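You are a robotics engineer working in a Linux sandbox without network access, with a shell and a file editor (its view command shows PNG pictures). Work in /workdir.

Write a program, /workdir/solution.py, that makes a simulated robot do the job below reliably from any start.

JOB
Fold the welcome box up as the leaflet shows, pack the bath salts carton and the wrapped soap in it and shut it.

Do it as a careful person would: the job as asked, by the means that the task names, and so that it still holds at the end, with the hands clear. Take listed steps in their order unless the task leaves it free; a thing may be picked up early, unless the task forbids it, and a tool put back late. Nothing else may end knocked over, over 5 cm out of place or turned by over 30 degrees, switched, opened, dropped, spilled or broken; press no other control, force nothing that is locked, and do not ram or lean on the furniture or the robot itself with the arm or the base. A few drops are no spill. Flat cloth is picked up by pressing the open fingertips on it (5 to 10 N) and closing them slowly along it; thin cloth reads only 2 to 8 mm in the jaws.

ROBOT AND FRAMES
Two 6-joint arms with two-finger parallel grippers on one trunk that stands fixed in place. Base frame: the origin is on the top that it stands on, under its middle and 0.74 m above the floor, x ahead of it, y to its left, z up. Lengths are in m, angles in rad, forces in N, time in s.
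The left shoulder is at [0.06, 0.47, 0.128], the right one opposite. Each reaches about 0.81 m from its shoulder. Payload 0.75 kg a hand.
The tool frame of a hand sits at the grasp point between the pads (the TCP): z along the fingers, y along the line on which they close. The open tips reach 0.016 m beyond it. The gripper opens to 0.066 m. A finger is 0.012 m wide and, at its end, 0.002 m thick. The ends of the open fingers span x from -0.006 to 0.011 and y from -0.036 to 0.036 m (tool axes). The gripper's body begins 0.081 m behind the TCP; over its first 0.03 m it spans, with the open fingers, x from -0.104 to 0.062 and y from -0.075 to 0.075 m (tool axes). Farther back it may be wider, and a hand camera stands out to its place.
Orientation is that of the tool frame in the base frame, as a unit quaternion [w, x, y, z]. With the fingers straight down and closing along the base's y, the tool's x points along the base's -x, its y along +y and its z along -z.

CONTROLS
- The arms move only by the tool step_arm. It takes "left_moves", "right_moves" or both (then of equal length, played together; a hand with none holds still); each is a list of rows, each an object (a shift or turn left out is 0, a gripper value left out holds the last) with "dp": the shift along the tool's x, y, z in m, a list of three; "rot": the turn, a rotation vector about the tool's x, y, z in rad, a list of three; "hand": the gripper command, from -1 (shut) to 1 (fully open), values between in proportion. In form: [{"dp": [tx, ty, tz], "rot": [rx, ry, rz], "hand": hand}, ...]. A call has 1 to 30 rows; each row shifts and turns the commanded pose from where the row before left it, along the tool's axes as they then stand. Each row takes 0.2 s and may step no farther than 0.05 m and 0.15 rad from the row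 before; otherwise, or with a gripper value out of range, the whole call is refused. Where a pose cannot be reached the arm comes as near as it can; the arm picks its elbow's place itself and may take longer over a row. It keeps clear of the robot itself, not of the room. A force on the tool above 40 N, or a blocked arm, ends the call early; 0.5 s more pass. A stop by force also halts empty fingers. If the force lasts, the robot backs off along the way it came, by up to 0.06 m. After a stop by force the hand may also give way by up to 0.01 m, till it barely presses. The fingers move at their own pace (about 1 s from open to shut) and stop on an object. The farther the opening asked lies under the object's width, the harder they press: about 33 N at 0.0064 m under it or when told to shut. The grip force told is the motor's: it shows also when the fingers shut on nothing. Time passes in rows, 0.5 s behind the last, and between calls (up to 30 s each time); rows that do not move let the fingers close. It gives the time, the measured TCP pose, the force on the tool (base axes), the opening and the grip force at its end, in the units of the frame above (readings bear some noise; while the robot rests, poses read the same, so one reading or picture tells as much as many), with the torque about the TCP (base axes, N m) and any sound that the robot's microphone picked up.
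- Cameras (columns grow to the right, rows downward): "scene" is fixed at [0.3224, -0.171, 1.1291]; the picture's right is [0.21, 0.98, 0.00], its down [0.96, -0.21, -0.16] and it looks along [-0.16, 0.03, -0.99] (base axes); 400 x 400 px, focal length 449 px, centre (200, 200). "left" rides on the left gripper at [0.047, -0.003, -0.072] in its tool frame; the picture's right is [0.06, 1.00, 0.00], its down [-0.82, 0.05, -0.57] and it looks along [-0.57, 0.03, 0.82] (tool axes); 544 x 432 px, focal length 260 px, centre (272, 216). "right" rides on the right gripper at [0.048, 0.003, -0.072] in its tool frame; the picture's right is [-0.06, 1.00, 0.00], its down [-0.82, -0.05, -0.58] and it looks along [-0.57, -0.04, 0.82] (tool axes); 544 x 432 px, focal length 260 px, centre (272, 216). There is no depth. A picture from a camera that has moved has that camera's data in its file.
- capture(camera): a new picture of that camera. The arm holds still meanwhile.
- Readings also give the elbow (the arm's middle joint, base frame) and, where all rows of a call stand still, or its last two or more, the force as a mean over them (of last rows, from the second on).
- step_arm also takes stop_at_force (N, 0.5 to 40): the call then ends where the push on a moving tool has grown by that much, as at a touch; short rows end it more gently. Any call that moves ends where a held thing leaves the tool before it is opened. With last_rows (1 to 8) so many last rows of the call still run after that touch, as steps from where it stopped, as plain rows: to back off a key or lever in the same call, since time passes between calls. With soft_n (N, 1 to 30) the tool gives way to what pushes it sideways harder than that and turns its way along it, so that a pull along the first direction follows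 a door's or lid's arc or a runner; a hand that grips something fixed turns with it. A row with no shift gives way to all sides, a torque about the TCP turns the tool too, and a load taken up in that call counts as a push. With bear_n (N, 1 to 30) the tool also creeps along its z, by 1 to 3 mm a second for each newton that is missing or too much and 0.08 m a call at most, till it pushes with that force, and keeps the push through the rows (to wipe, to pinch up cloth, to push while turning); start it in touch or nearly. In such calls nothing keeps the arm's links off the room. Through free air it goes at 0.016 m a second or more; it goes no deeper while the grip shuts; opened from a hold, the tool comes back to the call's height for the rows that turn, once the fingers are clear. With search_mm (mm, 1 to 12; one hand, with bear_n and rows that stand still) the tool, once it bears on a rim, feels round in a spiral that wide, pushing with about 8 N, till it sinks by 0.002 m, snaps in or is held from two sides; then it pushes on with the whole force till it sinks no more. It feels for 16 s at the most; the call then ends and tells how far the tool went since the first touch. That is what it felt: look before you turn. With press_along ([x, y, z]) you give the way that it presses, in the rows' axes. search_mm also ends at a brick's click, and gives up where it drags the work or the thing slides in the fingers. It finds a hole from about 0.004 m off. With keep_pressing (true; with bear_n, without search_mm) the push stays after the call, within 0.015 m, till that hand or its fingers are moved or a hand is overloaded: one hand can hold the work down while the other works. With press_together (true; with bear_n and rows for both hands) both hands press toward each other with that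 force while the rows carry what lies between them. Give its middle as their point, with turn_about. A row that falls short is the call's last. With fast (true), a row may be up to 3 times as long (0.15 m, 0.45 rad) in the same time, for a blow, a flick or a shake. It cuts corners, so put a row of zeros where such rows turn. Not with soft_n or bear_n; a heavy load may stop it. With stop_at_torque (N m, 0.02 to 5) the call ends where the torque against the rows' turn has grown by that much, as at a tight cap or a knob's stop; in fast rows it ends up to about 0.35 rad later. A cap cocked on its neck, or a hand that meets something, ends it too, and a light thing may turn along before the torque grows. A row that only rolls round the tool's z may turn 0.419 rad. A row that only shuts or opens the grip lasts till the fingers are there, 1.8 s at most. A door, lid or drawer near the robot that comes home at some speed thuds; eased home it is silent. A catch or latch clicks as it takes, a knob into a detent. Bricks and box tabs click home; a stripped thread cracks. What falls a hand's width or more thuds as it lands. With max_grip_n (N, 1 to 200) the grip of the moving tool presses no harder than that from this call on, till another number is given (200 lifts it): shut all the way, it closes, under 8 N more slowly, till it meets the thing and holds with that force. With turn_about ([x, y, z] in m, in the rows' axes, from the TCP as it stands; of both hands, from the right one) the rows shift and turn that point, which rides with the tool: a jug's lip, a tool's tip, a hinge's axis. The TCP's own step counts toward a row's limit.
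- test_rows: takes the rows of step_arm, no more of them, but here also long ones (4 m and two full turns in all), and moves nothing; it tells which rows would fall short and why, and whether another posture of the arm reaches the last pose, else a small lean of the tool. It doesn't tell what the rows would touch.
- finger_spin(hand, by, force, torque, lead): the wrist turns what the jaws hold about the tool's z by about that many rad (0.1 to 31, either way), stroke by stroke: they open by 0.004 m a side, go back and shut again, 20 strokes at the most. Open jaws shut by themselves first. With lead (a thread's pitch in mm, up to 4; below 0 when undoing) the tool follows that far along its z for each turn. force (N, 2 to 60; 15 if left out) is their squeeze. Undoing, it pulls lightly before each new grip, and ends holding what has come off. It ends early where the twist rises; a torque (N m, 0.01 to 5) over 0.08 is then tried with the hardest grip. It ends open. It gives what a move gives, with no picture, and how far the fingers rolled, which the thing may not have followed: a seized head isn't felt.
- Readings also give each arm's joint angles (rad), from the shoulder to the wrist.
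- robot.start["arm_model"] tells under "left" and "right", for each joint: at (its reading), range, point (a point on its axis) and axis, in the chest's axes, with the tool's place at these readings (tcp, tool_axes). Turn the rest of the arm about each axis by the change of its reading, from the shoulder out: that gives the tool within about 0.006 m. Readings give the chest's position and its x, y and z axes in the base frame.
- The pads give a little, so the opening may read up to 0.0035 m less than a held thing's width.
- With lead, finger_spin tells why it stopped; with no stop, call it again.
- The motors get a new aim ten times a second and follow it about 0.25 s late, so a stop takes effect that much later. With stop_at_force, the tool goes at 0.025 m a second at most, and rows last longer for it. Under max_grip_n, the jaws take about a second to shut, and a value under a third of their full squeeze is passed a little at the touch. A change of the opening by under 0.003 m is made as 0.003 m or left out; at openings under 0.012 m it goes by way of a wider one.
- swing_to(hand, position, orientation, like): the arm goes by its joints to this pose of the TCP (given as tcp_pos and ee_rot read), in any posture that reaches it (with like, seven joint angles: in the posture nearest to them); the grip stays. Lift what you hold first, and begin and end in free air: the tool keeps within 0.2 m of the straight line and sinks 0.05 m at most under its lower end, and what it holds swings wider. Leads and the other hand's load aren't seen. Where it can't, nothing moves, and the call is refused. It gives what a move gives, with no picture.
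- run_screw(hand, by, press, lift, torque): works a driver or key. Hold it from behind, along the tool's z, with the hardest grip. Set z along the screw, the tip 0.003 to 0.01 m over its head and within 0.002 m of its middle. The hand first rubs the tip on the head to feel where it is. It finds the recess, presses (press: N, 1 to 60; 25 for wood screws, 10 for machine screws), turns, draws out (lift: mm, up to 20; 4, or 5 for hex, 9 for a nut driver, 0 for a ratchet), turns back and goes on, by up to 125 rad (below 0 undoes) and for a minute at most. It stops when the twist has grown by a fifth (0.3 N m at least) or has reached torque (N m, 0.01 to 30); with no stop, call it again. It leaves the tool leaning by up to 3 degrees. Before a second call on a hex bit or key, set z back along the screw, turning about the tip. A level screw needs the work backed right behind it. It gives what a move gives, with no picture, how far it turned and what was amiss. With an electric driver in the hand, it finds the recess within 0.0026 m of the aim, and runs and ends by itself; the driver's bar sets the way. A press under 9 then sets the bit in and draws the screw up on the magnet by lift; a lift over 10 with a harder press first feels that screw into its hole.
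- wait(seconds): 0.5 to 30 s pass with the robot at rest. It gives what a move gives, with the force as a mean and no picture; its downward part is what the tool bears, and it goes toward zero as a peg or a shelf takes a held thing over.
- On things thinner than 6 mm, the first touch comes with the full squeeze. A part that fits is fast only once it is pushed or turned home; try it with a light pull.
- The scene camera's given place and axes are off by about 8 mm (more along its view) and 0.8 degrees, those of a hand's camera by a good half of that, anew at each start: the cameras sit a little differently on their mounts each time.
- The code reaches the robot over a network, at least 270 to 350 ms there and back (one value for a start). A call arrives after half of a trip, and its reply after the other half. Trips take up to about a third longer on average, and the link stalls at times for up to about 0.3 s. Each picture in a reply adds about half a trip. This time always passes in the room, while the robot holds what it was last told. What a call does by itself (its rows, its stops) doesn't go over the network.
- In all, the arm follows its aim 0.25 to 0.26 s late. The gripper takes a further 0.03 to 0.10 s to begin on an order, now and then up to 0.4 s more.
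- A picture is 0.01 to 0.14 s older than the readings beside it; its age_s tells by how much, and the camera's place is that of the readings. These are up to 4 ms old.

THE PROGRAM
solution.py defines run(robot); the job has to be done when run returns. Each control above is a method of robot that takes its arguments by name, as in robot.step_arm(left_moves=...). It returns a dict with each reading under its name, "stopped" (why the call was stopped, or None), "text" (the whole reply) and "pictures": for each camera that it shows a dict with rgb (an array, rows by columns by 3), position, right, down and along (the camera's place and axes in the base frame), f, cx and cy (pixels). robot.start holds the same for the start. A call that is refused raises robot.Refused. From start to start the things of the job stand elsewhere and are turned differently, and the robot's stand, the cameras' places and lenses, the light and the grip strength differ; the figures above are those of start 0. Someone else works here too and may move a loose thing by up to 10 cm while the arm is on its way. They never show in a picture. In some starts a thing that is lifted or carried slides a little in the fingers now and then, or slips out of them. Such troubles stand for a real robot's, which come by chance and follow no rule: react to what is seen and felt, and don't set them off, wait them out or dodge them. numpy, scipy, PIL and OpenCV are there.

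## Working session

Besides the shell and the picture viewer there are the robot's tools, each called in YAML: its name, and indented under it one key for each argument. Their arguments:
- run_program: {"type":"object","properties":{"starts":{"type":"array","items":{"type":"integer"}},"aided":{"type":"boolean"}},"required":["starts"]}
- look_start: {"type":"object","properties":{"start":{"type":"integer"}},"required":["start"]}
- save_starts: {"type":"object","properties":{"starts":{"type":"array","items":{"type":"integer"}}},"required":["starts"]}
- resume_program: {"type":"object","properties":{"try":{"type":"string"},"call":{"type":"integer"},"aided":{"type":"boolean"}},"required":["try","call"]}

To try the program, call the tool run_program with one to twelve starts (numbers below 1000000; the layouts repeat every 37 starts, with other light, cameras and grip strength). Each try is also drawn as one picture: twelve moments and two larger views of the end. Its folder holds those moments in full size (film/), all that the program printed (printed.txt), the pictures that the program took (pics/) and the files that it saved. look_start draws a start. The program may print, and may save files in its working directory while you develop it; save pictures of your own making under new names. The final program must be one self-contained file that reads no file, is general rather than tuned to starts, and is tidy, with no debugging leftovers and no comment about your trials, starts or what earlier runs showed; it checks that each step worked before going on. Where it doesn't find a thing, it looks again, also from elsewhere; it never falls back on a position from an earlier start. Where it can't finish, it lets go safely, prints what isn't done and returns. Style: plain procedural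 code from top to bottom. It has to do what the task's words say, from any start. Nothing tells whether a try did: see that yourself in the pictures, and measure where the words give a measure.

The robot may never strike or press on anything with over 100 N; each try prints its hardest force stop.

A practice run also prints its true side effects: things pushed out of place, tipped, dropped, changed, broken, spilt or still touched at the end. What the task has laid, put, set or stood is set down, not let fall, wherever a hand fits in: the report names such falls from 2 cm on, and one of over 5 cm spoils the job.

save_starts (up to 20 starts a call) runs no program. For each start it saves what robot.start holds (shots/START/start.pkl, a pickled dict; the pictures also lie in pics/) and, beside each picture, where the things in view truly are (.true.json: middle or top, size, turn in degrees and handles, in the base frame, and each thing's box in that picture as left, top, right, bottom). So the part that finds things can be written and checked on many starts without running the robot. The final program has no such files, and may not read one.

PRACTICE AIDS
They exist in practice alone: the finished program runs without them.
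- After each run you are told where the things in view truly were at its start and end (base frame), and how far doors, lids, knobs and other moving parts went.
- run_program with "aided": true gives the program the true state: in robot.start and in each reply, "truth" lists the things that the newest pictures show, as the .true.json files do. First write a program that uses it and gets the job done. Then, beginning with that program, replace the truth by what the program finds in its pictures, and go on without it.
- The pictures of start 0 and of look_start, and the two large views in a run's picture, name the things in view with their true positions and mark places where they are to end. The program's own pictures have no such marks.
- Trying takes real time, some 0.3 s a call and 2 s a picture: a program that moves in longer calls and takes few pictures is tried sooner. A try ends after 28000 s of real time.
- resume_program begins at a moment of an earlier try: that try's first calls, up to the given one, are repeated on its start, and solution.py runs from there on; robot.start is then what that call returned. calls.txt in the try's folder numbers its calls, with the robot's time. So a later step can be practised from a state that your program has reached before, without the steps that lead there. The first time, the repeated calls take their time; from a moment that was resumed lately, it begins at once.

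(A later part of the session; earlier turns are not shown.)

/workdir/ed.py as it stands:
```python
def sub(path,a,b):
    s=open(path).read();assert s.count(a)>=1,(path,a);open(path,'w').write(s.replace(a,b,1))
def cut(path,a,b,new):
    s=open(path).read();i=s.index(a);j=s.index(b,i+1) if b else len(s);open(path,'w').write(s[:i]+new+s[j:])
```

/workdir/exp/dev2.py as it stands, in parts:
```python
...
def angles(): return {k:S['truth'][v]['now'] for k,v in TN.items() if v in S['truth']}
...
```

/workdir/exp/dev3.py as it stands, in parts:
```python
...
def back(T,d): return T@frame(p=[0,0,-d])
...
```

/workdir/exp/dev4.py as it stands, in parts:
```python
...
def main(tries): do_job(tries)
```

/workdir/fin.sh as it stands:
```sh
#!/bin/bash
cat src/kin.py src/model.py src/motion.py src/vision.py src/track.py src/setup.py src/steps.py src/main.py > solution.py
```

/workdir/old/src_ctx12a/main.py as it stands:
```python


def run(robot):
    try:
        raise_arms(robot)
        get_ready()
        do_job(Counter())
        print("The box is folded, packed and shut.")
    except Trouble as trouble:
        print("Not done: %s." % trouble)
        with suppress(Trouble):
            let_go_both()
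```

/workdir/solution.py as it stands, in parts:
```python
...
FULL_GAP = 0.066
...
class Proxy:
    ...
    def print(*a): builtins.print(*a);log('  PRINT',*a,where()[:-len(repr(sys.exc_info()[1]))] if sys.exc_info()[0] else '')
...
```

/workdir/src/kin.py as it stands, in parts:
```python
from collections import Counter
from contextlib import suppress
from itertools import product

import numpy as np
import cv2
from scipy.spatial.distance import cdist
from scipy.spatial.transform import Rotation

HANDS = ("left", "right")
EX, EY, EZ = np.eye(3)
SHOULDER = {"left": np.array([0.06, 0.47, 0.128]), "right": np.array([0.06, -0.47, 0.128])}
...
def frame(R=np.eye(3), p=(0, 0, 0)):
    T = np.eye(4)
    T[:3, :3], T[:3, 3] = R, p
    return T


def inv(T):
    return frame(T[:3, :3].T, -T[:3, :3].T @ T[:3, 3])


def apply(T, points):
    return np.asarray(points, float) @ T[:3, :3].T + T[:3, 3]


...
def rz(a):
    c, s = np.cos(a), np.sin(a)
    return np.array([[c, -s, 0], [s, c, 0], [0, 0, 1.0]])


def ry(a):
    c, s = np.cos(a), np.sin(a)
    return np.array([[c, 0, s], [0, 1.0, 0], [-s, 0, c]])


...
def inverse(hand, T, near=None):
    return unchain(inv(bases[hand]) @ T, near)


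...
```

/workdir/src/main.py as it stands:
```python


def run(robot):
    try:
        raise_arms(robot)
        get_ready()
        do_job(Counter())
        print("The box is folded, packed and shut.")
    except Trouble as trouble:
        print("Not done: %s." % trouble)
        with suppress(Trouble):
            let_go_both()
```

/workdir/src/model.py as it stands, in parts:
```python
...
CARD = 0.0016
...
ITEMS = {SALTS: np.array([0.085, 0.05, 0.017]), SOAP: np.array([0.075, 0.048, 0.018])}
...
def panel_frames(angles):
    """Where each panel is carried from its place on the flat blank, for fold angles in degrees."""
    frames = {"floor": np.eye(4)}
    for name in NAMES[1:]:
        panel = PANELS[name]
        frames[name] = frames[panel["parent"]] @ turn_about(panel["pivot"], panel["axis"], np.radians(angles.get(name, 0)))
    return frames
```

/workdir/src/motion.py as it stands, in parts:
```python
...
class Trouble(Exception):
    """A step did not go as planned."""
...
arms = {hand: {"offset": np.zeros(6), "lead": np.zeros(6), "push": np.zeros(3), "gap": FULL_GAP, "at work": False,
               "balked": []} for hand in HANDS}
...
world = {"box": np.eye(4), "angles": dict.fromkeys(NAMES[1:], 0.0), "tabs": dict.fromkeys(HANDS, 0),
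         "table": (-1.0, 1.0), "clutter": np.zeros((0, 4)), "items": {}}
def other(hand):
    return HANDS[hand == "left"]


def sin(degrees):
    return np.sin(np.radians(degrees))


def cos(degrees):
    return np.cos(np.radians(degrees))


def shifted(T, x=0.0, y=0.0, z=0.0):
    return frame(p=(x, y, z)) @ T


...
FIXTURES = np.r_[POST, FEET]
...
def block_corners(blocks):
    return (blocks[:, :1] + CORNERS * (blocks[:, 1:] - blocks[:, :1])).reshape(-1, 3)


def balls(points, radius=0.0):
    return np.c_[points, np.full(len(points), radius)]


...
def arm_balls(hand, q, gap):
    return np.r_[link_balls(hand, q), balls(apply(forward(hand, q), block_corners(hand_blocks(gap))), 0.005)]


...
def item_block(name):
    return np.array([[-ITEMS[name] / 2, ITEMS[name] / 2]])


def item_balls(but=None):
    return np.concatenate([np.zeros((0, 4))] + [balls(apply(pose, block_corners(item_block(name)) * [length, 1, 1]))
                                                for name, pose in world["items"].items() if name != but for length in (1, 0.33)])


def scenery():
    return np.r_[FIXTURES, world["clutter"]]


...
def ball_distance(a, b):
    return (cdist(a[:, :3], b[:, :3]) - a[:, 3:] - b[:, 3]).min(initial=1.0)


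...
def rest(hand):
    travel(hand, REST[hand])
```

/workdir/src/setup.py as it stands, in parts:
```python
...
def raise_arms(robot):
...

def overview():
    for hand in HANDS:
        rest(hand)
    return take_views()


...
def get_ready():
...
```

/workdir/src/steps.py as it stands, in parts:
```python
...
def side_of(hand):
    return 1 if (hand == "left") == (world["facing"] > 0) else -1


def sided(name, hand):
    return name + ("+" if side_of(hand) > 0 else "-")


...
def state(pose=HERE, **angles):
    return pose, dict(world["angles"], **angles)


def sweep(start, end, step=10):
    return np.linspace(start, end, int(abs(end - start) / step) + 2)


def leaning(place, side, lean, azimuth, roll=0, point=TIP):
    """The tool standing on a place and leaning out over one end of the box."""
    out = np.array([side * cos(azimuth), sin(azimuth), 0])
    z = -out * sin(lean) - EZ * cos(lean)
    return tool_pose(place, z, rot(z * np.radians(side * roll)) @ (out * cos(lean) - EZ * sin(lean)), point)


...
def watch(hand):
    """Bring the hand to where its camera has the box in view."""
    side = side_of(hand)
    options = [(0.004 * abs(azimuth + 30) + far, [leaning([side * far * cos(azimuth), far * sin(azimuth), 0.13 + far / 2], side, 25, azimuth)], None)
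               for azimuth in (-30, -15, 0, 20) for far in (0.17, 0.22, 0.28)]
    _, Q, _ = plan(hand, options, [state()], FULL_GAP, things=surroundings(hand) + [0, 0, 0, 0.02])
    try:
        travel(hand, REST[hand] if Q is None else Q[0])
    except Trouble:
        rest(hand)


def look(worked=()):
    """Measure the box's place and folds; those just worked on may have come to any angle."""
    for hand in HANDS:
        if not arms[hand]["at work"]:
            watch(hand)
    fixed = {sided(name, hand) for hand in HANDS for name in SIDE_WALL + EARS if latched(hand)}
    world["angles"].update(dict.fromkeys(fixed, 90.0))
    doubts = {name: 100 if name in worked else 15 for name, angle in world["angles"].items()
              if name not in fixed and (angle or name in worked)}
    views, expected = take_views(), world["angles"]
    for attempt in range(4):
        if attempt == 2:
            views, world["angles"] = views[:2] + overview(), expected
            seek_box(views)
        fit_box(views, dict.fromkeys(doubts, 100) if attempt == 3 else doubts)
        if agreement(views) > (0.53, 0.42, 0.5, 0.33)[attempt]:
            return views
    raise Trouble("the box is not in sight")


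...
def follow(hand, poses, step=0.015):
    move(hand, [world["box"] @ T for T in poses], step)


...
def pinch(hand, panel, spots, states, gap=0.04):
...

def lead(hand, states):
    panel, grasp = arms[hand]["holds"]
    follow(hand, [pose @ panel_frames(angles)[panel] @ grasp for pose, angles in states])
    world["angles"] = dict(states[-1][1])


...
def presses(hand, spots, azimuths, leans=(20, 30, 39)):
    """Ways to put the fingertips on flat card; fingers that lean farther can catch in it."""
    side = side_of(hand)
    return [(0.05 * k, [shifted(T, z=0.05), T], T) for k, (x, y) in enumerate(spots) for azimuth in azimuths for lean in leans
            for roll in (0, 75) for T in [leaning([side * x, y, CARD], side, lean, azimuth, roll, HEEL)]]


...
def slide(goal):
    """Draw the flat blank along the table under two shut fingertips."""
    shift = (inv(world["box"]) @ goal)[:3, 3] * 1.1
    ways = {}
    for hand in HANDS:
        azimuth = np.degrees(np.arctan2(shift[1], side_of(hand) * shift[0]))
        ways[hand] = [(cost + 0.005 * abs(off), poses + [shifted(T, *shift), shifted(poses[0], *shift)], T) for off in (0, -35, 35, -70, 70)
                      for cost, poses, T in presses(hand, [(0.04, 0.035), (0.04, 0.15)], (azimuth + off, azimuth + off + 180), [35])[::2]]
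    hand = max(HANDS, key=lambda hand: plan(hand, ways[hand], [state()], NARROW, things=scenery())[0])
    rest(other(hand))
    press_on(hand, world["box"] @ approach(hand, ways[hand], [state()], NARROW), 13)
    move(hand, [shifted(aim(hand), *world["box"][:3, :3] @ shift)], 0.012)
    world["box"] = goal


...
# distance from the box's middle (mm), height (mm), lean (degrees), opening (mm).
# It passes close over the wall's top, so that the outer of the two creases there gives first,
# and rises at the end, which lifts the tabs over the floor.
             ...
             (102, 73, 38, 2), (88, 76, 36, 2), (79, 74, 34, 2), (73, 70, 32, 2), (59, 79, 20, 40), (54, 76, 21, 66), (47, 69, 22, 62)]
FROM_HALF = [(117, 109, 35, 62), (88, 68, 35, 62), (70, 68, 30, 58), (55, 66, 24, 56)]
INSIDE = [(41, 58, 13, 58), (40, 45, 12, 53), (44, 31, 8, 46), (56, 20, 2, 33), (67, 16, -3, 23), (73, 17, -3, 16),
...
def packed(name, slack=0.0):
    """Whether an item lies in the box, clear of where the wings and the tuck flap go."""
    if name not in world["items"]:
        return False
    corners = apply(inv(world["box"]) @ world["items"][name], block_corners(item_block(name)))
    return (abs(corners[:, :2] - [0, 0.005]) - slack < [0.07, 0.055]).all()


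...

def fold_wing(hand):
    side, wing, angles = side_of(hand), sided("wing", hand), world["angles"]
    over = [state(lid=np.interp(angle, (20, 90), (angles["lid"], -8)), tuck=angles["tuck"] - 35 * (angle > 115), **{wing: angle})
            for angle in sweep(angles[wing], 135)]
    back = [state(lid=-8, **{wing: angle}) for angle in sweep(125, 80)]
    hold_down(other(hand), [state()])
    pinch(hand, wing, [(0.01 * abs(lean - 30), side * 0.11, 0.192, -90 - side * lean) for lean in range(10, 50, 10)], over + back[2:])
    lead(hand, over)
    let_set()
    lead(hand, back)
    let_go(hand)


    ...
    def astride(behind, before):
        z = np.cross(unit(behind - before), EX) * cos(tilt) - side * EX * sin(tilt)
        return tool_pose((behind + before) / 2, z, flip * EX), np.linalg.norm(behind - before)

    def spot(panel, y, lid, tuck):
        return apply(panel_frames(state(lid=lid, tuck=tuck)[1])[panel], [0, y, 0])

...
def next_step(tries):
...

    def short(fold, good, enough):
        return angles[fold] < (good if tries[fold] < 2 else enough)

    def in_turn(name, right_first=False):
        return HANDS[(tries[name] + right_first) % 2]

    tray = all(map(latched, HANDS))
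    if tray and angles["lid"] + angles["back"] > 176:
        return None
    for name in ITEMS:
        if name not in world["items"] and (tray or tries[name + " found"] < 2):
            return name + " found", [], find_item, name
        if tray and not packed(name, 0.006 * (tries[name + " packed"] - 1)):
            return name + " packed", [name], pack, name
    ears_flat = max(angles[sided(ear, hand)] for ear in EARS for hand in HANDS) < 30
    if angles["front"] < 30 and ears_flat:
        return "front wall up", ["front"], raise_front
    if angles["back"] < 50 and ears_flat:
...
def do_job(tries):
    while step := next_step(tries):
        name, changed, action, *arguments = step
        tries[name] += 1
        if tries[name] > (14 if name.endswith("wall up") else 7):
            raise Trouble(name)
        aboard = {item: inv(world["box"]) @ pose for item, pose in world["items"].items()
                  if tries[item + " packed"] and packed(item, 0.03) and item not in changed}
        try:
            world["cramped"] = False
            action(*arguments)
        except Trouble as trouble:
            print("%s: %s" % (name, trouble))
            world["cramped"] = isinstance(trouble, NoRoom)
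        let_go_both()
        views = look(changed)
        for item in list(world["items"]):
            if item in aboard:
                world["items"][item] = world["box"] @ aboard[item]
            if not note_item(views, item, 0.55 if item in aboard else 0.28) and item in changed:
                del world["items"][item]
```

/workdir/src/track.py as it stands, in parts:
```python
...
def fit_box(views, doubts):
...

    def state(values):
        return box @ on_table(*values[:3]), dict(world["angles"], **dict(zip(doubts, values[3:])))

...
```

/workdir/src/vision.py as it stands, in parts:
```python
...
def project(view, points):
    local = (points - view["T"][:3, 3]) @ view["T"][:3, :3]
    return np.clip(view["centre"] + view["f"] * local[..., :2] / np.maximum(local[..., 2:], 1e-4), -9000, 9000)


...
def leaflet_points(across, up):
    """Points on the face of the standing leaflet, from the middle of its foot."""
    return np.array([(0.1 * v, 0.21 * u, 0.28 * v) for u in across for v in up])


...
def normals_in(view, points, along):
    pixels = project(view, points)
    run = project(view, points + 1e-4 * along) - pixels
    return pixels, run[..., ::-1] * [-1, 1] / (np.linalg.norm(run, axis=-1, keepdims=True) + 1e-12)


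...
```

```bash
cd /workdir && ./fin.sh && awk 'length>128 {print FILENAME":"FNR": "length}' src/*.py | wc -l; awk 'length>120' solution.py | wc -l; python3 -m pyflakes solution.py 2>&1 | head; python3 - <<'EOF'
import ast,re
s=open('solution.py').read();t=ast.parse(s)
names=[n.name for n in t.body if isinstance(n,(ast.FunctionDef,ast.ClassDef))]+[x.id for n in t.body if isinstance(n,ast.Assign) for tt in n.targets for x in ast.walk(tt) if isinstance(x,ast.Name)]
loads=[x.id for x in ast.walk(t) if isinstance(x,ast.Name) and isinstance(x.ctx,ast.Load)]
print('unused',[n for n in names if n not in loads]); print('dups',[n for n in set(names) if names.count(n)>1])
for f in t.body:
    if isinstance(f,ast.FunctionDef):
        st={x.id for x in ast.walk(f) if isinstance(x,ast.Name) and isinstance(x.ctx,ast.Store)}|{a.arg for a in f.args.args}
        ld={x.id for x in ast.walk(f) if isinstance(x,ast.Name) and isinstance(x.ctx,ast.Load)}
        if st-ld-{'_'}: print(f.name,'unused locals',st-ld-{'_'})
        if st&set(names): print(f.name,'shadows',st&set(names))
EOF
awk 'length>128 {print FILENAME":"FNR": "$0}' src/*.py
```

```text
23
55
python3.13: No module named pyflakes
unused []
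dups []
normals_in shadows {'run'}
src/motion.py:256:                                                 for name, pose in world["items"].items() if name != but for length in (1, 0.33)])
src/motion.py:266:     return np.r_[scenery(), items[outside | (world["angles"]["back"] < 50)], arm_balls(other(hand), partner["aim"], partner["gap"])]
src/motion.py:288:                block_distance(T, BODY if handling else blocks, balls(card)), ball_distance(links[3:], np.r_[things, balls(card[::4])]))
src/setup.py:36:     rooms = [(cdist(places, low[:, :2]) - low[:, 3]).min(1) for things in (FIXTURES, world["clutter"]) for low in [things[things[:, 2] < 0.06]]]
src/steps.py:55:     options = [(0.004 * abs(azimuth + 30) + far, [leaning([side * far * cos(azimuth), far * sin(azimuth), 0.13 + far / 2], side, 25, azimuth)], None)
src/steps.py:248:         ways[hand] = [(cost + 0.005 * abs(off), poses + [shifted(T, *shift), shifted(poses[0], *shift)], T) for off in (0, -35, 35, -70, 70)
src/steps.py:249:                       for cost, poses, T in presses(hand, [(0.04, 0.035), (0.04, 0.15)], (azimuth + off, azimuth + off + 180), [35])[::2]]
src/steps.py:333:         return [state()] + [state(inv(box) @ pose, front=upright) for pose in route[:count]] + [state(inv(box) @ route[count - 1])]
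src/steps.py:371:     swept = [arm_balls(hand, inverse(hand, world["box"] @ pose @ panel_frames(angles)[panel] @ grasp), 0) for pose, angles in states[:21:4]]
src/steps.py:444:     pinch(hand, ear, [(0.01 * abs(lean), side * 0.12, -0.083, 90 + side * lean) for lean in range(-10, 30, 10)], over + back, 0.035)
src/steps.py:465:              (102, 73, 38, 2), (88, 76, 36, 2), (79, 74, 34, 2), (73, 70, 32, 2), (59, 79, 20, 40), (54, 76, 21, 66), (47, 69, 22, 62)]
src/steps.py:485:     up = [state(back=angle, **{ear: np.interp(angle, (angles["back"], 92), (angles[ear], 90))}) for angle in sweep(angles["back"], 94.5, 6)]
src/steps.py:549:                 @ turn_about(TIP, side * EZ, np.interp(out, (90, 145), (0, roll))), gap / 1000) for out, height, lean, gap in rows]
src/steps.py:638:     """Bring a hand over an item that it can carry to one of the goals; gives the hand, the item's pose, the grasp and the route."""
src/steps.py:730:     seats = [world["box"] @ frame(ry(-np.sign(at) * 0.08) @ rz(np.pi / 2), (at, y, CARD + ITEMS[name][2] / 2 + 0.002)) for at in (x, -x)]
src/steps.py:741:     over = [state(lid=np.interp(angle, (20, 90), (angles["lid"], -8)), tuck=angles["tuck"] - 35 * (angle > 115), **{wing: angle})
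src/steps.py:745:     pinch(hand, wing, [(0.01 * abs(lean - 30), side * 0.11, 0.192, -90 - side * lean) for lean in range(10, 50, 10)], over + back[2:])
src/steps.py:757:     pinch(hand, "tuck", [(0.01 * abs(lean - 40), side * 0.015, 0.257, -90 - side * lean) for lean in range(30, 55, 5)], over + back)
src/steps.py:799:     way = [astride(tip, tip - FULL_GAP * np.array([0, cos(8), -sin(8)])) for tip in [spot("lid", 0.2086, *each) for each in over]]
src/steps.py:853:     if abs(angles["front"] - 88) > 3 and not any(map(latched, HANDS)) and tries["front square"] < 2 + tries[sided("side wall", "left")]:
src/track.py:72:     linked += [({"outer" + side: 2, "rim" + side: 2.2, "inner" + side: 1.6}, doubts.get("outer" + side, 0) / 4) for side in "+-"]
src/track.py:73:     moves = [(np.array([0, 0, 0] + [steps.get(name, 0) for name in doubts]), reach) for steps, reach in linked if reach > 10] + moves
src/vision.py:188:     within, beside = (np.r_[leaflet_points((-size, size), np.linspace(0.05, 0.95, 7)), leaflet_points(np.linspace(-0.9, 0.9, 9), [size])]
```

```bash
cd /workdir && cp -r src old/src_ctx12b && ./dr.sh - 0 3 9 30 > v/dry_before.txt && python3 - <<'EOF'
from ed import *
K,M,V,T,U,S='src/kin.py','src/motion.py','src/vision.py','src/track.py','src/setup.py','src/steps.py'
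sub(K,'from collections import Counter\n','''"""Fold the welcome box, pack the bath salts carton and the wrapped soap in it, and shut it.

Both arms are first calibrated on the flat blank. From then on the program measures the box's folds in its pictures,
does the first thing that is not yet as the leaflet shows it, and measures again.
"""

from collections import Counter
''')
sub(K,'import numpy as np\nimport cv2\n','import cv2\nimport numpy as np\n')
sub(K,'HANDS = ("left", "right")\n','\n# ---------------------------------------------------------------- frames and joints\n\nHANDS = ("left", "right")\n')
sub(M,'''    return np.concatenate([np.zeros((0, 4))] + [balls(apply(pose, block_corners(item_block(name)) * [length, 1, 1]))
                                                for name, pose in world["items"].items() if name != but for length in (1, 0.33)])
''','''    points = [apply(pose, block_corners(item_block(name)) * [length, 1, 1])
              for name, pose in world["items"].items() if name != but for length in (1, 0.33)]
    return balls(np.reshape(points, (-1, 3)))
''')
sub(M,'''    return np.r_[scenery(), items[outside | (world["angles"]["back"] < 50)], arm_balls(other(hand), partner["aim"], partner["gap"])]
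''','''    flat = world["angles"]["back"] < 50
    return np.r_[scenery(), items[outside | flat], arm_balls(other(hand), partner["aim"], partner["gap"])]
''')
sub(M,'''balls(card)), ball_distance(links[3:], np.r_[things, balls(card[::4])]))''','''balls(card)),
               ball_distance(links[3:], np.r_[things, balls(card[::4])]))''')
sub(U,'''    rooms = [(cdist(places, low[:, :2]) - low[:, 3]).min(1) for things in (FIXTURES, world["clutter"]) for low in [things[things[:, 2] < 0.06]]]
''','''    groups = [things[things[:, 2] < 0.06] for things in (FIXTURES, world["clutter"])]
    rooms = [(cdist(places, low[:, :2]) - low[:, 3]).min(1) for low in groups]
''')
sub(S,'''    options = [(0.004 * abs(azimuth + 30) + far, [leaning([side * far * cos(azimuth), far * sin(azimuth), 0.13 + far / 2], side, 25, azimuth)], None)
               for azimuth in (-30, -15, 0, 20) for far in (0.17, 0.22, 0.28)]
''','''    for azimuth, far in product((-30, -15, 0, 20), (0.17, 0.22, 0.28)):
        place = [side * far * cos(azimuth), far * sin(azimuth), 0.13 + far / 2]
        options.append((0.004 * abs(azimuth + 30) + far, [leaning(place, side, 25, azimuth)], None))
''')
sub(S,'''has the box in view."""
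    side = side_of(hand)
''','''has the box in view."""
    side, options = side_of(hand), []
''')
sub(S,'''    ways = {}
    for hand in HANDS:
        azimuth = np.degrees(np.arctan2(shift[1], side_of(hand) * shift[0]))
        ways[hand] = [(cost + 0.005 * abs(off), poses + [shifted(T, *shift), shifted(poses[0], *shift)], T) for off in (0, -35, 35, -70, 70)
                      for cost, poses, T in presses(hand, [(0.04, 0.035), (0.04, 0.15)], (azimuth + off, azimuth + off + 180), [35])[::2]]
''','''    ways = {hand: [] for hand in HANDS}
    for hand, off in product(HANDS, (0, -35, 35, -70, 70)):
        azimuth = np.degrees(np.arctan2(shift[1], side_of(hand) * shift[0])) + off
        for cost, poses, T in presses(hand, [(0.04, 0.035), (0.04, 0.15)], (azimuth, azimuth + 180), [35])[::2]:
            ways[hand].append((cost + 0.005 * abs(off), poses + [shifted(T, *shift), shifted(poses[0], *shift)], T))
''')
sub(S,'''        return [state()] + [state(inv(box) @ pose, front=upright) for pose in route[:count]] + [state(inv(box) @ route[count - 1])]
''','''        poses = inv(box) @ np.array(route[:count])
        return [state()] + [state(pose, front=upright) for pose in poses] + [state(poses[-1])]
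''')
sub(S,'''    panel, grasp = arms[hand]["holds"]
    swept = [arm_balls(hand, inverse(hand, world["box"] @ pose @ panel_frames(angles)[panel] @ grasp), 0) for pose, angles in states[:21:4]]
''','''    swept = [arm_balls(hand, inverse(hand, world["box"] @ T), 0) for T in holding(hand, states[:21:4])]
''')
sub(S,'''def lead(hand, states):
    panel, grasp = arms[hand]["holds"]
    follow(hand, [pose @ panel_frames(angles)[panel] @ grasp for pose, angles in states])
''','''def holding(hand, states):
    panel, grasp = arms[hand]["holds"]
    return [pose @ panel_frames(angles)[panel] @ grasp for pose, angles in states]


def lead(hand, states):
    follow(hand, holding(hand, states))
''')
sub(S,'''    pinch(hand, ear, [(0.01 * abs(lean), side * 0.12, -0.083, 90 + side * lean) for lean in range(-10, 30, 10)], over + back, 0.035)
''','''    spots = [(0.01 * abs(lean), side * 0.12, -0.083, 90 + side * lean) for lean in range(-10, 30, 10)]
    pinch(hand, ear, spots, over + back, 0.035)
''')
cut(S,"# It passes close over the wall's top","FROM_HALF =",'''# It lifts the wall under its outer panel and passes close over its top, so that the creases give from the floor upward,
# and it rises at the end, which lifts the tabs over the floor.
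FROM_FLAT = [(235, 50, 45, 2), (215, 14, 45, 2), (142, 12, 45, 2), (137, 31, 45, 2), (126, 49, 45, 2), (114, 63, 42, 2),
             (102, 73, 38, 2), (88, 76, 36, 2), (79, 74, 34, 2), (73, 70, 32, 2), (59, 79, 20, 40), (54, 76, 21, 66),
             (47, 69, 22, 62)]
''')
sub(S,'''(angles[ear], 90))}) for angle in sweep(angles["back"], 94.5, 6)]''','''(angles[ear], 90))})
          for angle in sweep(angles["back"], 94.5, 6)]''')
sub(S,'''(0, roll))), gap / 1000) for out, height, lean, gap in rows]''','''(0, roll))), gap / 1000)
               for out, height, lean, gap in rows]''')
sub(S,'"""Bring a hand over an item that it can carry to one of the goals; gives the hand, the item\'s pose, the grasp and the route."""','"""Bring a hand over an item that it can carry to a goal; gives the hand, the item\'s pose, the grasp and the route."""')
sub(S,'''    seats = [world["box"] @ frame(ry(-np.sign(at) * 0.08) @ rz(np.pi / 2), (at, y, CARD + ITEMS[name][2] / 2 + 0.002)) for at in (x, -x)]
''','''    z = CARD + ITEMS[name][2] / 2 + 0.002
    seats = [world["box"] @ frame(ry(-np.sign(at) * 0.08) @ rz(np.pi / 2), (at, y, z)) for at in (x, -x)]
''')
sub(S,'''tuck=angles["tuck"] - 35 * (angle > 115), **{wing: angle})
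            for angle in sweep(angles[wing], 135)]''','''tuck=angles["tuck"] - 35 * (angle > 115),
                  **{wing: angle}) for angle in sweep(angles[wing], 135)]''')
sub(S,'''    pinch(hand, wing, [(0.01 * abs(lean - 30), side * 0.11, 0.192, -90 - side * lean) for lean in range(10, 50, 10)], over + back[2:])
''','''    spots = [(0.01 * abs(lean - 30), side * 0.11, 0.192, -90 - side * lean) for lean in range(10, 50, 10)]
    pinch(hand, wing, spots, over + back[2:])
''')
sub(S,'''    pinch(hand, "tuck", [(0.01 * abs(lean - 40), side * 0.015, 0.257, -90 - side * lean) for lean in range(30, 55, 5)], over + back)
''','''    spots = [(0.01 * abs(lean - 40), side * 0.015, 0.257, -90 - side * lean) for lean in range(30, 55, 5)]
    pinch(hand, "tuck", spots, over + back)
''')
sub(S,'''    if abs(angles["front"] - 88) > 3 and not any(map(latched, HANDS)) and tries["front square"] < 2 + tries[sided("side wall", "left")]:
''','''    askew = abs(angles["front"] - 88) > 3 and not any(map(latched, HANDS))
    if askew and tries["front square"] < 2 + tries[sided("side wall", "left")]:
''')
sub(T,'''    linked += [({"outer" + side: 2, "rim" + side: 2.2, "inner" + side: 1.6}, doubts.get("outer" + side, 0) / 4) for side in "+-"]
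    moves = [(np.array([0, 0, 0] + [steps.get(name, 0) for name in doubts]), reach) for steps, reach in linked if reach > 10] + moves
    moves += [(np.array([0, 0, 0] + [steps.get(name, 0) for name in doubts]), reach) for steps, reach in linked[:2]]
''','''    for side in "+-":
        linked.append(({"outer" + side: 2, "rim" + side: 2.2, "inner" + side: 1.6}, doubts.get("outer" + side, 0) / 4))
    linked = [(np.array([0, 0, 0] + [steps.get(name, 0) for name in doubts]), reach) for steps, reach in linked]
    moves = [(step, reach) for step, reach in linked if reach > 10] + moves + linked[:2]
''')
s=open(T).read().replace('def state(values)','def shape(values)').replace('state(values)','shape(values)');open(T,'w').write(s)
sub(V,'''np.linspace(0.05, 0.95, 7)), leaflet_points(np.linspace(-0.9, 0.9, 9), [size])]
                      for size in (0.96, 1.05))''','''np.linspace(0.05, 0.95, 7)),
                            leaflet_points(np.linspace(-0.9, 0.9, 9), [size])] for size in (0.96, 1.05))''')
sub(V,'''    run = project(view, points + 1e-4 * along) - pixels
    return pixels, run[..., ::-1] * [-1, 1] / (np.linalg.norm(run, axis=-1, keepdims=True) + 1e-12)''','''    ahead = project(view, points + 1e-4 * along) - pixels
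    return pixels, ahead[..., ::-1] * [-1, 1] / (np.linalg.norm(ahead, axis=-1, keepdims=True) + 1e-12)''')
sub(S,'''    if tray and angles["lid"] + angles["back"] > 176:
        return None
''','''    if tray and lid_down():
        return None
''')
sub(S,'''def fold_wing(hand):''','''def lid_down():
    return world["angles"]["lid"] + world["angles"]["back"] > 176


def fold_wing(hand):''')
sub(S,'''            raise Trouble(name)
''','''            raise Trouble("the step '%s' keeps failing" % name)
''')
open('src/main.py','w').write('''

def undone():
    tray = all(map(latched, HANDS))
    parts = [("folding the box up", tray)] + [("packing the " + name, tray and packed(name, 0.03)) for name in ITEMS]
    return [part for part, done in parts + [("shutting the box", tray and lid_down())] if not done]


def run(robot):
    try:
        raise_arms(robot)
        get_ready()
        do_job(Counter())
    except (Trouble, robot.Refused) as trouble:
        print("Giving up: %s." % trouble)
    for clear_off in (let_go_both, rest_both):
        with suppress(Trouble, robot.Refused):
            clear_off()
    print("Not done: %s." % ", ".join(undone()) if undone() else "The box is folded, packed and shut.")
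''')
sub(U,'''def overview():
    for hand in HANDS:
        rest(hand)
''','''def overview():
    rest_both()
''')
sub(S,'''        for hand in HANDS:
            rest(hand)
        ways =''','''        rest_both()
        ways =''')
open(M,'a').write('''

def rest_both():
    for hand in HANDS:
        rest(hand)
''')
EOF
./dr.sh - 0 3 9 30 > v/dry_after.txt; sort v/dry_before.txt v/dry_after.txt; awk 'length>128 {print FILENAME":"FNR": "$0}' src/*.py; cat tt1.py | head -30
```

```text
0 RF(37,-3,121) RF FB C(26,0,90) SF fe be fe be S S P P w w T q q L | 1032s cpu 13
0 RF(37,-3,121) RF FB C(26,0,90) SF fe be fe be S S P P w w T q q L | 1032s cpu 13
3 RF[b 27,30] RF[w 2,21] RF(-2,-22,-115) RF FB(7,-15,-118) FB C(19,0,-90) SF fe be fe be S S P P w w T q q L | 1179s cpu 30
3 RF[b 27,30] RF[w 2,21] RF(-2,-22,-115) RF FB(7,-15,-118) FB C(19,0,-90) SF fe be fe be S S P P w w T q q L | 1179s cpu 31
30 RF[b 6,26] RF[w 31,23] RF(-5,-21,-124) RF FB(6,-14,-118) FB C(18,-0,-90) SF fe be fe be S S P P w w T q q L | 1208s cpu 30
30 RF[b 6,26] RF[w 31,23] RF(-5,-21,-124) RF FB(6,-14,-118) FB C(18,-0,-90) SF fe be fe be S S P P w w T q q L | 1208s cpu 30
9 RF[b 26,-32] RF[w -1,-19] RF(38,2,90) RF FB C(26,0,90) SF fe be fe be S S P P w w T q q L | 1074s cpu 28
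9 RF[b 26,-32] RF[w -1,-19] RF(38,2,90) RF FB C(26,0,90) SF fe be fe be S S P P w w T q q L | 1074s cpu 28
src/steps.py:814:     way = [astride(tip, tip - FULL_GAP * np.array([0, cos(8), -sin(8)])) for tip in [spot("lid", 0.2086, *each) for each in over]]
exec(open('lib.py').read())
cal=pickle.load(open('runs/054_start12/cal.pkl','rb'));b=truth(12)['welcome box']
OFF=cal['world']['box']@inv(on_table(*b['centre'][:2],np.radians(b['yaw'])))
[colours(restore(l,cal)) for l in pics('054_start12')[:3]]
def cases():
    for r in range(32,54):
        L=pics('%03d_*'%r);TA={};G=[]
        TT=[{t['name'].replace('welcome box ',''):t for t in l['truth']} for l in L]
        for i,l in enumerate(L):
            l['TA']={k:min([(abs(j-i-0.9),T[n]['now']) for j,T in enumerate(TT) if n in T] or [(0,90.*(r>46))])[1] for k,n in TN.items()}
            if G and l['n']!=G[-1]['n']+1:
                if len(G)>1: yield r,G
                G=[]
            G.append(l)
        if len(G)>1: yield r,G
def draw(v,box,ang,col=(0,255,0),im=None):
    im=v['rgb'].copy() if im is None else im;fr=box@np.array(list(panel_frames(ang).values()));own=fr[EDGES['panel'],:3];P=np.einsum('nij,nj->ni',own[...,:3],EDGES['place'])+own[...,3]
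    px=project(v,P);ok=in_sight(v['T'][:3,3],P,fr)&(sample(v['clear'],px)>0.5)
    for p in px[ok]: cv2.circle(im,p.round().astype(int).tolist(),0,col,-1)
    c=np.zeros((432,544,3),np.uint8);c[:im.shape[0],:im.shape[1]]=im;return c
if __name__=='__main__':
    rng=np.random.default_rng(0);TA=dict.fromkeys(NAMES[1:],0.)
    for r,G in cases():
        V=[restore(l,cal) for l in G];T={}
        for v in V: T.update(v['truth'])
        b=T.get('welcome box')
        if b is None or G[0]['tag'][0] in 'mk' or b['tilt']>3 or b['centre'][2]<-0.1: continue
        TA=dict(G[0]['TA'],**{k:T[n]['now'] for k,n in TN.items() if n in T});B=OFF@on_table(*b['centre'][:2],np.radians(b['yaw']))
        names=['back','lid','tuck','wing+','wing-'] if TA['outer+']>80 else ['front','back','lid','tuck']+[e+s for s in '+-' if TA['outer'+s]<60 for e in('front ear','back ear')]
        world['box']=B@on_table(*rng.normal(size=3)*[0.004,0.004,0.025]);world['angles']=dict(TA,**{k:TA[k]+rng.normal()*(4 if k=='lid' else 7) for k in names});t=time.time()
```

```bash
cd /workdir && python3 - <<'EOF'
from ed import *
sub('src/steps.py','''    way = [astride(tip, tip - FULL_GAP * np.array([0, cos(8), -sin(8)])) for tip in [spot("lid", 0.2086, *each) for each in over]]
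''','''    span = FULL_GAP * np.array([0, cos(8), -sin(8)])
    way = [astride(tip, tip - span) for tip in [spot("lid", 0.2086, *each) for each in over]]
''')
EOF
./fin.sh && python3 -c "
import solution" && wc solution.py
```

```text
 2062 11587 91083 solution.py
```

run_program:
  starts: [263,281,282,283,284,285,286,287,288,289,292,293]

```text
start 263: the program ran to its end; ended at 1203 s after 718 calls; force stops 0; side effects: none; picture: runs/088_start263/film.png
truly, at the start (base frame, m): welcome box middle [0.295, 0.079, 0.001], turned 103.0 degrees; bath salts carton middle [0.171, -0.272, 0.009], turned 99.0 degrees; welcome box inside top [0.291, 0.078, 0.002], turned 103.0 degrees; wrapped soap middle [0.032, -0.105, 0.009], turned 119.0 degrees; welcome box front wall middle [0.377, 0.098, 0.001], turned to 0.0 degrees (shut 90.0, open 0.0); welcome box left front ear middle [0.401, -0.007, 0.001], turned to -0.0 degrees (shut 90.0, open 0.0); welcome box right front ear middle [0.352, 0.203, 0.001], turned to -0.0 degrees (shut 90.0, open 0.0); welcome box left outer wall middle [0.321, -0.032, 0.001], turned to -0.0 degrees (shut 90.0, open 0.0); welcome box right outer wall middle [0.269, 0.191, 0.001], turned to -0.0 degrees (shut 90.0, open 0.0); welcome box back wall middle [0.213, 0.06, 0.001], turned to -0.0 degrees (shut 90.0, open 0.0); welcome box left wall top middle [0.328, -0.062, 0.001], turned to 0.0 degrees (shut 90.0, open 0.0); welcome box right wall top middle [0.262, 0.221, 0.001], turned to 0.0 degrees (shut 90.0, open 0.0); welcome box left back ear middle [0.239, -0.045, 0.001], turned to 0.0 degrees (shut 90.0, open 0.0); welcome box right back ear middle [0.19, 0.166, 0.001], turned to 0.0 degrees (shut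 90.0, open 0.0); welcome box left inner wall middle [0.335, -0.092, 0.001], turned to 0.0 degrees (shut 90.0, open 0.0); welcome box right inner wall middle [0.255, 0.25, 0.001], turned to 0.0 degrees (shut 90.0, open 0.0)
truly, at the end (base frame, m): welcome box left wall top middle [0.258, -0.102, 0.058], turned to 88.5 degrees (shut 90.0, open 0.0); welcome box right wall top middle [0.261, 0.066, 0.058], turned to 88.0 degrees (shut 90.0, open 0.0); welcome box left outer wall middle [0.258, -0.104, 0.03], turned to 89.5 degrees (shut 90.0, open 0.0); welcome box left lid wing middle [0.259, -0.092, 0.035], turned to 98.3 degrees (shut 90.0, open 0.0); welcome box left inner wall middle [0.258, -0.099, 0.03], turned to 91.0 degrees (shut 90.0, open 0.0); welcome box right outer wall middle [0.261, 0.068, 0.03], turned to 89.6 degrees (shut 90.0, open 0.0); welcome box right inner wall middle [0.261, 0.063, 0.03], turned to 91.9 degrees (shut 90.0, open 0.0); welcome box right lid wing middle [0.261, 0.056, 0.035], turned to 99.8 degrees (shut 90.0, open 0.0); welcome box lid middle [0.259, -0.018, 0.056], turned to 91.0 degrees (shut 90.0, open 0.0); welcome box back wall middle [0.204, -0.017, 0.03], turned to 91.1 degrees (shut 90.0, open 0.0); welcome box front wall middle [0.316, -0.019, 0.029], turned to 89.3 degrees (shut 90.0, open 0.0); guest shampoo miniature middle [-0.09, -0.3, 0.028], turned -9.0 degrees
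truly, parts that move: welcome box front wall turns from 90 (shut) to 0 (open) degrees: 0 at the start, -25.5 to 153.4 on the way, 89.3 at the end; welcome box left front ear turns from 90 (shut) to 0 (open) degrees: -0 at the start, -28 to 145.9 on the way, 89.5 at the end; welcome box right front ear turns from 90 (shut) to 0 (open) degrees: -0 at the start, -28 to 146.3 on the way, 89.5 at the end; welcome box left outer wall turns from 90 (shut) to 0 (open) degrees: -0 at the start, -0.1 to 90.5 on the way, 89.5 at the end; welcome box right outer wall turns from 90 (shut) to 0 (open) degrees: -0 at the start, -2.6 to 90.4 on the way, 89.6 at the end; welcome box back wall turns from 90 (shut) to 0 (open) degrees: -0 at the start, -0 to 142.5 on the way, 91.1 at the end; welcome box left wall top turns from 90 (shut) to 0 (open) degrees: 0 at the start, -0.1 to 101 on the way, 88.5 at the end; welcome box right wall top turns from 90 (shut) to 0 (open) degrees: 0 at the start, 0 to 100.7 on the way, 88 at the end
The box is folded, packed and shut.

start 281: the program ran to its end; ended at 1371 s after 831 calls; force stops 0; side effects: none; picture: runs/088_start281/film.png
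truly, at the start (base frame, m): welcome box middle [0.115, -0.241, 0.001], turned -124.0 degrees; bath salts carton middle [0.392, 0.039, 0.009], turned 99.0 degrees; welcome box inside top [0.118, -0.243, 0.002], turned -124.0 degrees; wrapped soap middle [-0.004, 0.192, 0.009], turned -33.0 degrees; leaflet middle [0.498, -0.269, 0.133], turned -85.0 degrees; welcome box tuck flap middle [0.321, -0.379, 0.001], turned to -0.0 degrees (shut 90.0, open 0.0); welcome box lid middle [0.254, -0.335, 0.001], turned to -0.0 degrees (shut 90.0, open 0.0); welcome box left lid wing middle [0.311, -0.254, 0.001], turned to 0.0 degrees (shut 90.0, open 0.0); welcome box right lid wing middle [0.201, -0.418, 0.001], turned to 0.0 degrees (shut 90.0, open 0.0); welcome box back wall middle [0.185, -0.288, 0.001], turned to -0.0 degrees (shut 90.0, open 0.0); guest shampoo miniature middle [0.44, 0.25, 0.028], turned 171.0 degrees; welcome box left back ear middle [0.244, -0.198, 0.001], turned to 0.0 degrees (shut 90.0, open 0.0); welcome box right back ear middle [0.124, -0.377, 0.001], turned to 0.0 degrees (shut 90.0, open 0.0); welcome box left outer wall middle [0.179, -0.146, 0.001], turned to -0.0 degrees (shut 90.0, open 0.0); welcome box left wall top middle [0.196, -0.12, 0.001], turned to 0.0 degrees (shut 90.0, open 0.0); welcome box right outer wall middle [0.051, -0.336, 0.001], turned to -0.0 degrees (shut 90.0, open 0.0)
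truly, at the end (base frame, m): welcome box right wall top middle [0.178, -0.082, 0.058], turned to 88.0 degrees (shut 90.0, open 0.0); welcome box left wall top middle [0.186, 0.085, 0.058], turned to 89.3 degrees (shut 90.0, open 0.0); welcome box right outer wall middle [0.178, -0.085, 0.03], turned to 89.5 degrees (shut 90.0, open 0.0); welcome box right lid wing middle [0.177, -0.073, 0.035], turned to 97.2 degrees (shut 90.0, open 0.0); welcome box left outer wall middle [0.186, 0.087, 0.03], turned to 89.5 degrees (shut 90.0, open 0.0); welcome box right inner wall middle [0.178, -0.08, 0.03], turned to 91.4 degrees (shut 90.0, open 0.0); welcome box left lid wing middle [0.184, 0.076, 0.035], turned to 98.1 degrees (shut 90.0, open 0.0); welcome box left inner wall middle [0.185, 0.082, 0.03], turned to 90.6 degrees (shut 90.0, open 0.0); leaflet middle [0.498, -0.269, 0.133], turned -85.0 degrees; guest shampoo miniature middle [0.44, 0.25, 0.028], turned 171.0 degrees; welcome box lid middle [0.182, 0.001, 0.056], turned to 90.9 degrees (shut 90.0, open 0.0); welcome box back wall middle [0.237, -0.001, 0.03], turned to 91.2 degrees (shut 90.0, open 0.0); welcome box front wall middle [0.125, 0.004, 0.029], turned to 89.2 degrees (shut 90.0, open 0.0)
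truly, parts that move: welcome box tuck flap turns from 90 (shut) to 0 (open) degrees: -0 at the start, -3.5 to 122.7 on the way, 88.6 at the end; welcome box lid turns from 90 (shut) to 0 (open) degrees: -0 at the start, -27.8 to 91 on the way, 90.9 at the end; welcome box left lid wing turns from 90 (shut) to 0 (open) degrees: 0 at the start, -4.7 to 169.9 on the way, 98.1 at the end; welcome box right lid wing turns from 90 (shut) to 0 (open) degrees: 0 at the start, -1.2 to 169.2 on the way, 97.2 at the end; welcome box back wall turns from 90 (shut) to 0 (open) degrees: -0 at the start, -0.4 to 140 on the way, 91.2 at the end; welcome box left back ear turns from 90 (shut) to 0 (open) degrees: 0 at the start, 0 to 148 on the way, 89.5 at the end; welcome box right back ear turns from 90 (shut) to 0 (open) degrees: 0 at the start, -0.4 to 151.8 on the way, 89.5 at the end; welcome box left outer wall turns from 90 (shut) to 0 (open) degrees: -0 at the start, -0.1 to 90.5 on the way, 89.5 at the end
The box is folded, packed and shut.

start 282: the program ran to its end; ended at 1192 s after 717 calls; force stops 0; side effects: none; picture: runs/088_start282/film.png
truly, at the start (base frame, m): welcome box middle [0.258, 0.021, 0.001], turned 119.0 degrees; bath salts carton middle [0.259, -0.299, 0.009], turned -41.0 degrees; welcome box inside top [0.255, 0.019, 0.002], turned 119.0 degrees; wrapped soap middle [0.027, -0.157, 0.011], turned 79.0 degrees; welcome box front wall middle [0.332, 0.062, 0.001], turned to -0.0 degrees (shut 90.0, open 0.0); welcome box left front ear middle [0.383, -0.033, 0.001], turned to -0.0 degrees (shut 90.0, open 0.0); welcome box left outer wall middle [0.314, -0.079, 0.001], turned to 0.0 degrees (shut 90.0, open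 0.0); welcome box left wall top middle [0.33, -0.106, 0.001], turned to 0.0 degrees (shut 90.0, open 0.0); welcome box right front ear middle [0.278, 0.155, 0.001], turned to -0.0 degrees (shut 90.0, open 0.0); welcome box left inner wall middle [0.344, -0.133, 0.001], turned to 0.0 degrees (shut 90.0, open 0.0); welcome box right outer wall middle [0.202, 0.12, 0.001], turned to -0.0 degrees (shut 90.0, open 0.0); welcome box back wall middle [0.185, -0.021, 0.001], turned to -0.0 degrees (shut 90.0, open 0.0); welcome box left back ear middle [0.239, -0.114, 0.001], turned to 0.0 degrees (shut 90.0, open 0.0); welcome box right wall top middle [0.187, 0.147, 0.001], turned to -0.0 degrees (shut 90.0, open 0.0); welcome box right back ear middle [0.133, 0.074, 0.001], turned to 0.0 degrees (shut 90.0, open 0.0); welcome box right inner wall middle [0.172, 0.174, 0.001], turned to -0.0 degrees (shut 90.0, open 0.0)
truly, at the end (base frame, m): welcome box middle [0.263, -0.001, 0.001], turned 90.0 degrees; welcome box right wall top middle [0.262, 0.083, 0.058], turned to 88.4 degrees (shut 90.0, open 0.0); welcome box left wall top middle [0.263, -0.084, 0.058], turned to 88.6 degrees (shut 90.0, open 0.0); welcome box right outer wall middle [0.262, 0.085, 0.03], turned to 89.6 degrees (shut 90.0, open 0.0); welcome box left outer wall middle [0.263, -0.087, 0.03], turned to 89.5 degrees (shut 90.0, open 0.0); welcome box right lid wing middle [0.263, 0.074, 0.035], turned to 98.3 degrees (shut 90.0, open 0.0); welcome box left lid wing middle [0.264, -0.075, 0.035], turned to 98.3 degrees (shut 90.0, open 0.0); welcome box right inner wall middle [0.262, 0.08, 0.03], turned to 91.5 degrees (shut 90.0, open 0.0); welcome box left inner wall middle [0.263, -0.082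, 0.03], turned to 90.7 degrees (shut 90.0, open 0.0); welcome box lid middle [0.263, -0.001, 0.056], turned to 91.1 degrees (shut 90.0, open 0.0); welcome box back wall middle [0.207, -0.001, 0.03], turned to 91.1 degrees (shut 90.0, open 0.0); welcome box front wall middle [0.319, 0.0, 0.029], turned to 89.4 degrees (shut 90.0, open 0.0)
truly, parts that move: welcome box front wall turns from 90 (shut) to 0 (open) degrees: -0 at the start, -30.9 to 151.4 on the way, 89.4 at the end; welcome box left front ear turns from 90 (shut) to 0 (open) degrees: -0 at the start, -24.5 to 146.5 on the way, 89.5 at the end; welcome box left outer wall turns from 90 (shut) to 0 (open) degrees: 0 at the start, -1.2 to 90.5 on the way, 89.5 at the end; welcome box left wall top turns from 90 (shut) to 0 (open) degrees: 0 at the start, -0.1 to 102.4 on the way, 88.6 at the end; welcome box right front ear turns from 90 (shut) to 0 (open) degrees: -0 at the start, -24.5 to 145.7 on the way, 89.5 at the end; welcome box left inner wall turns from 90 (shut) to 0 (open) degrees: 0 at the start, -0.1 to 97.3 on the way, 90.7 at the end; welcome box right outer wall turns from 90 (shut) to 0 (open) degrees: -0 at the start, -2 to 90.4 on the way, 89.6 at the end; welcome box back wall turns from 90 (shut) to 0 (open) degrees: -0 at the start, -0.1 to 141.4 on the way, 91.1 at the end
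The box is folded, packed and shut.

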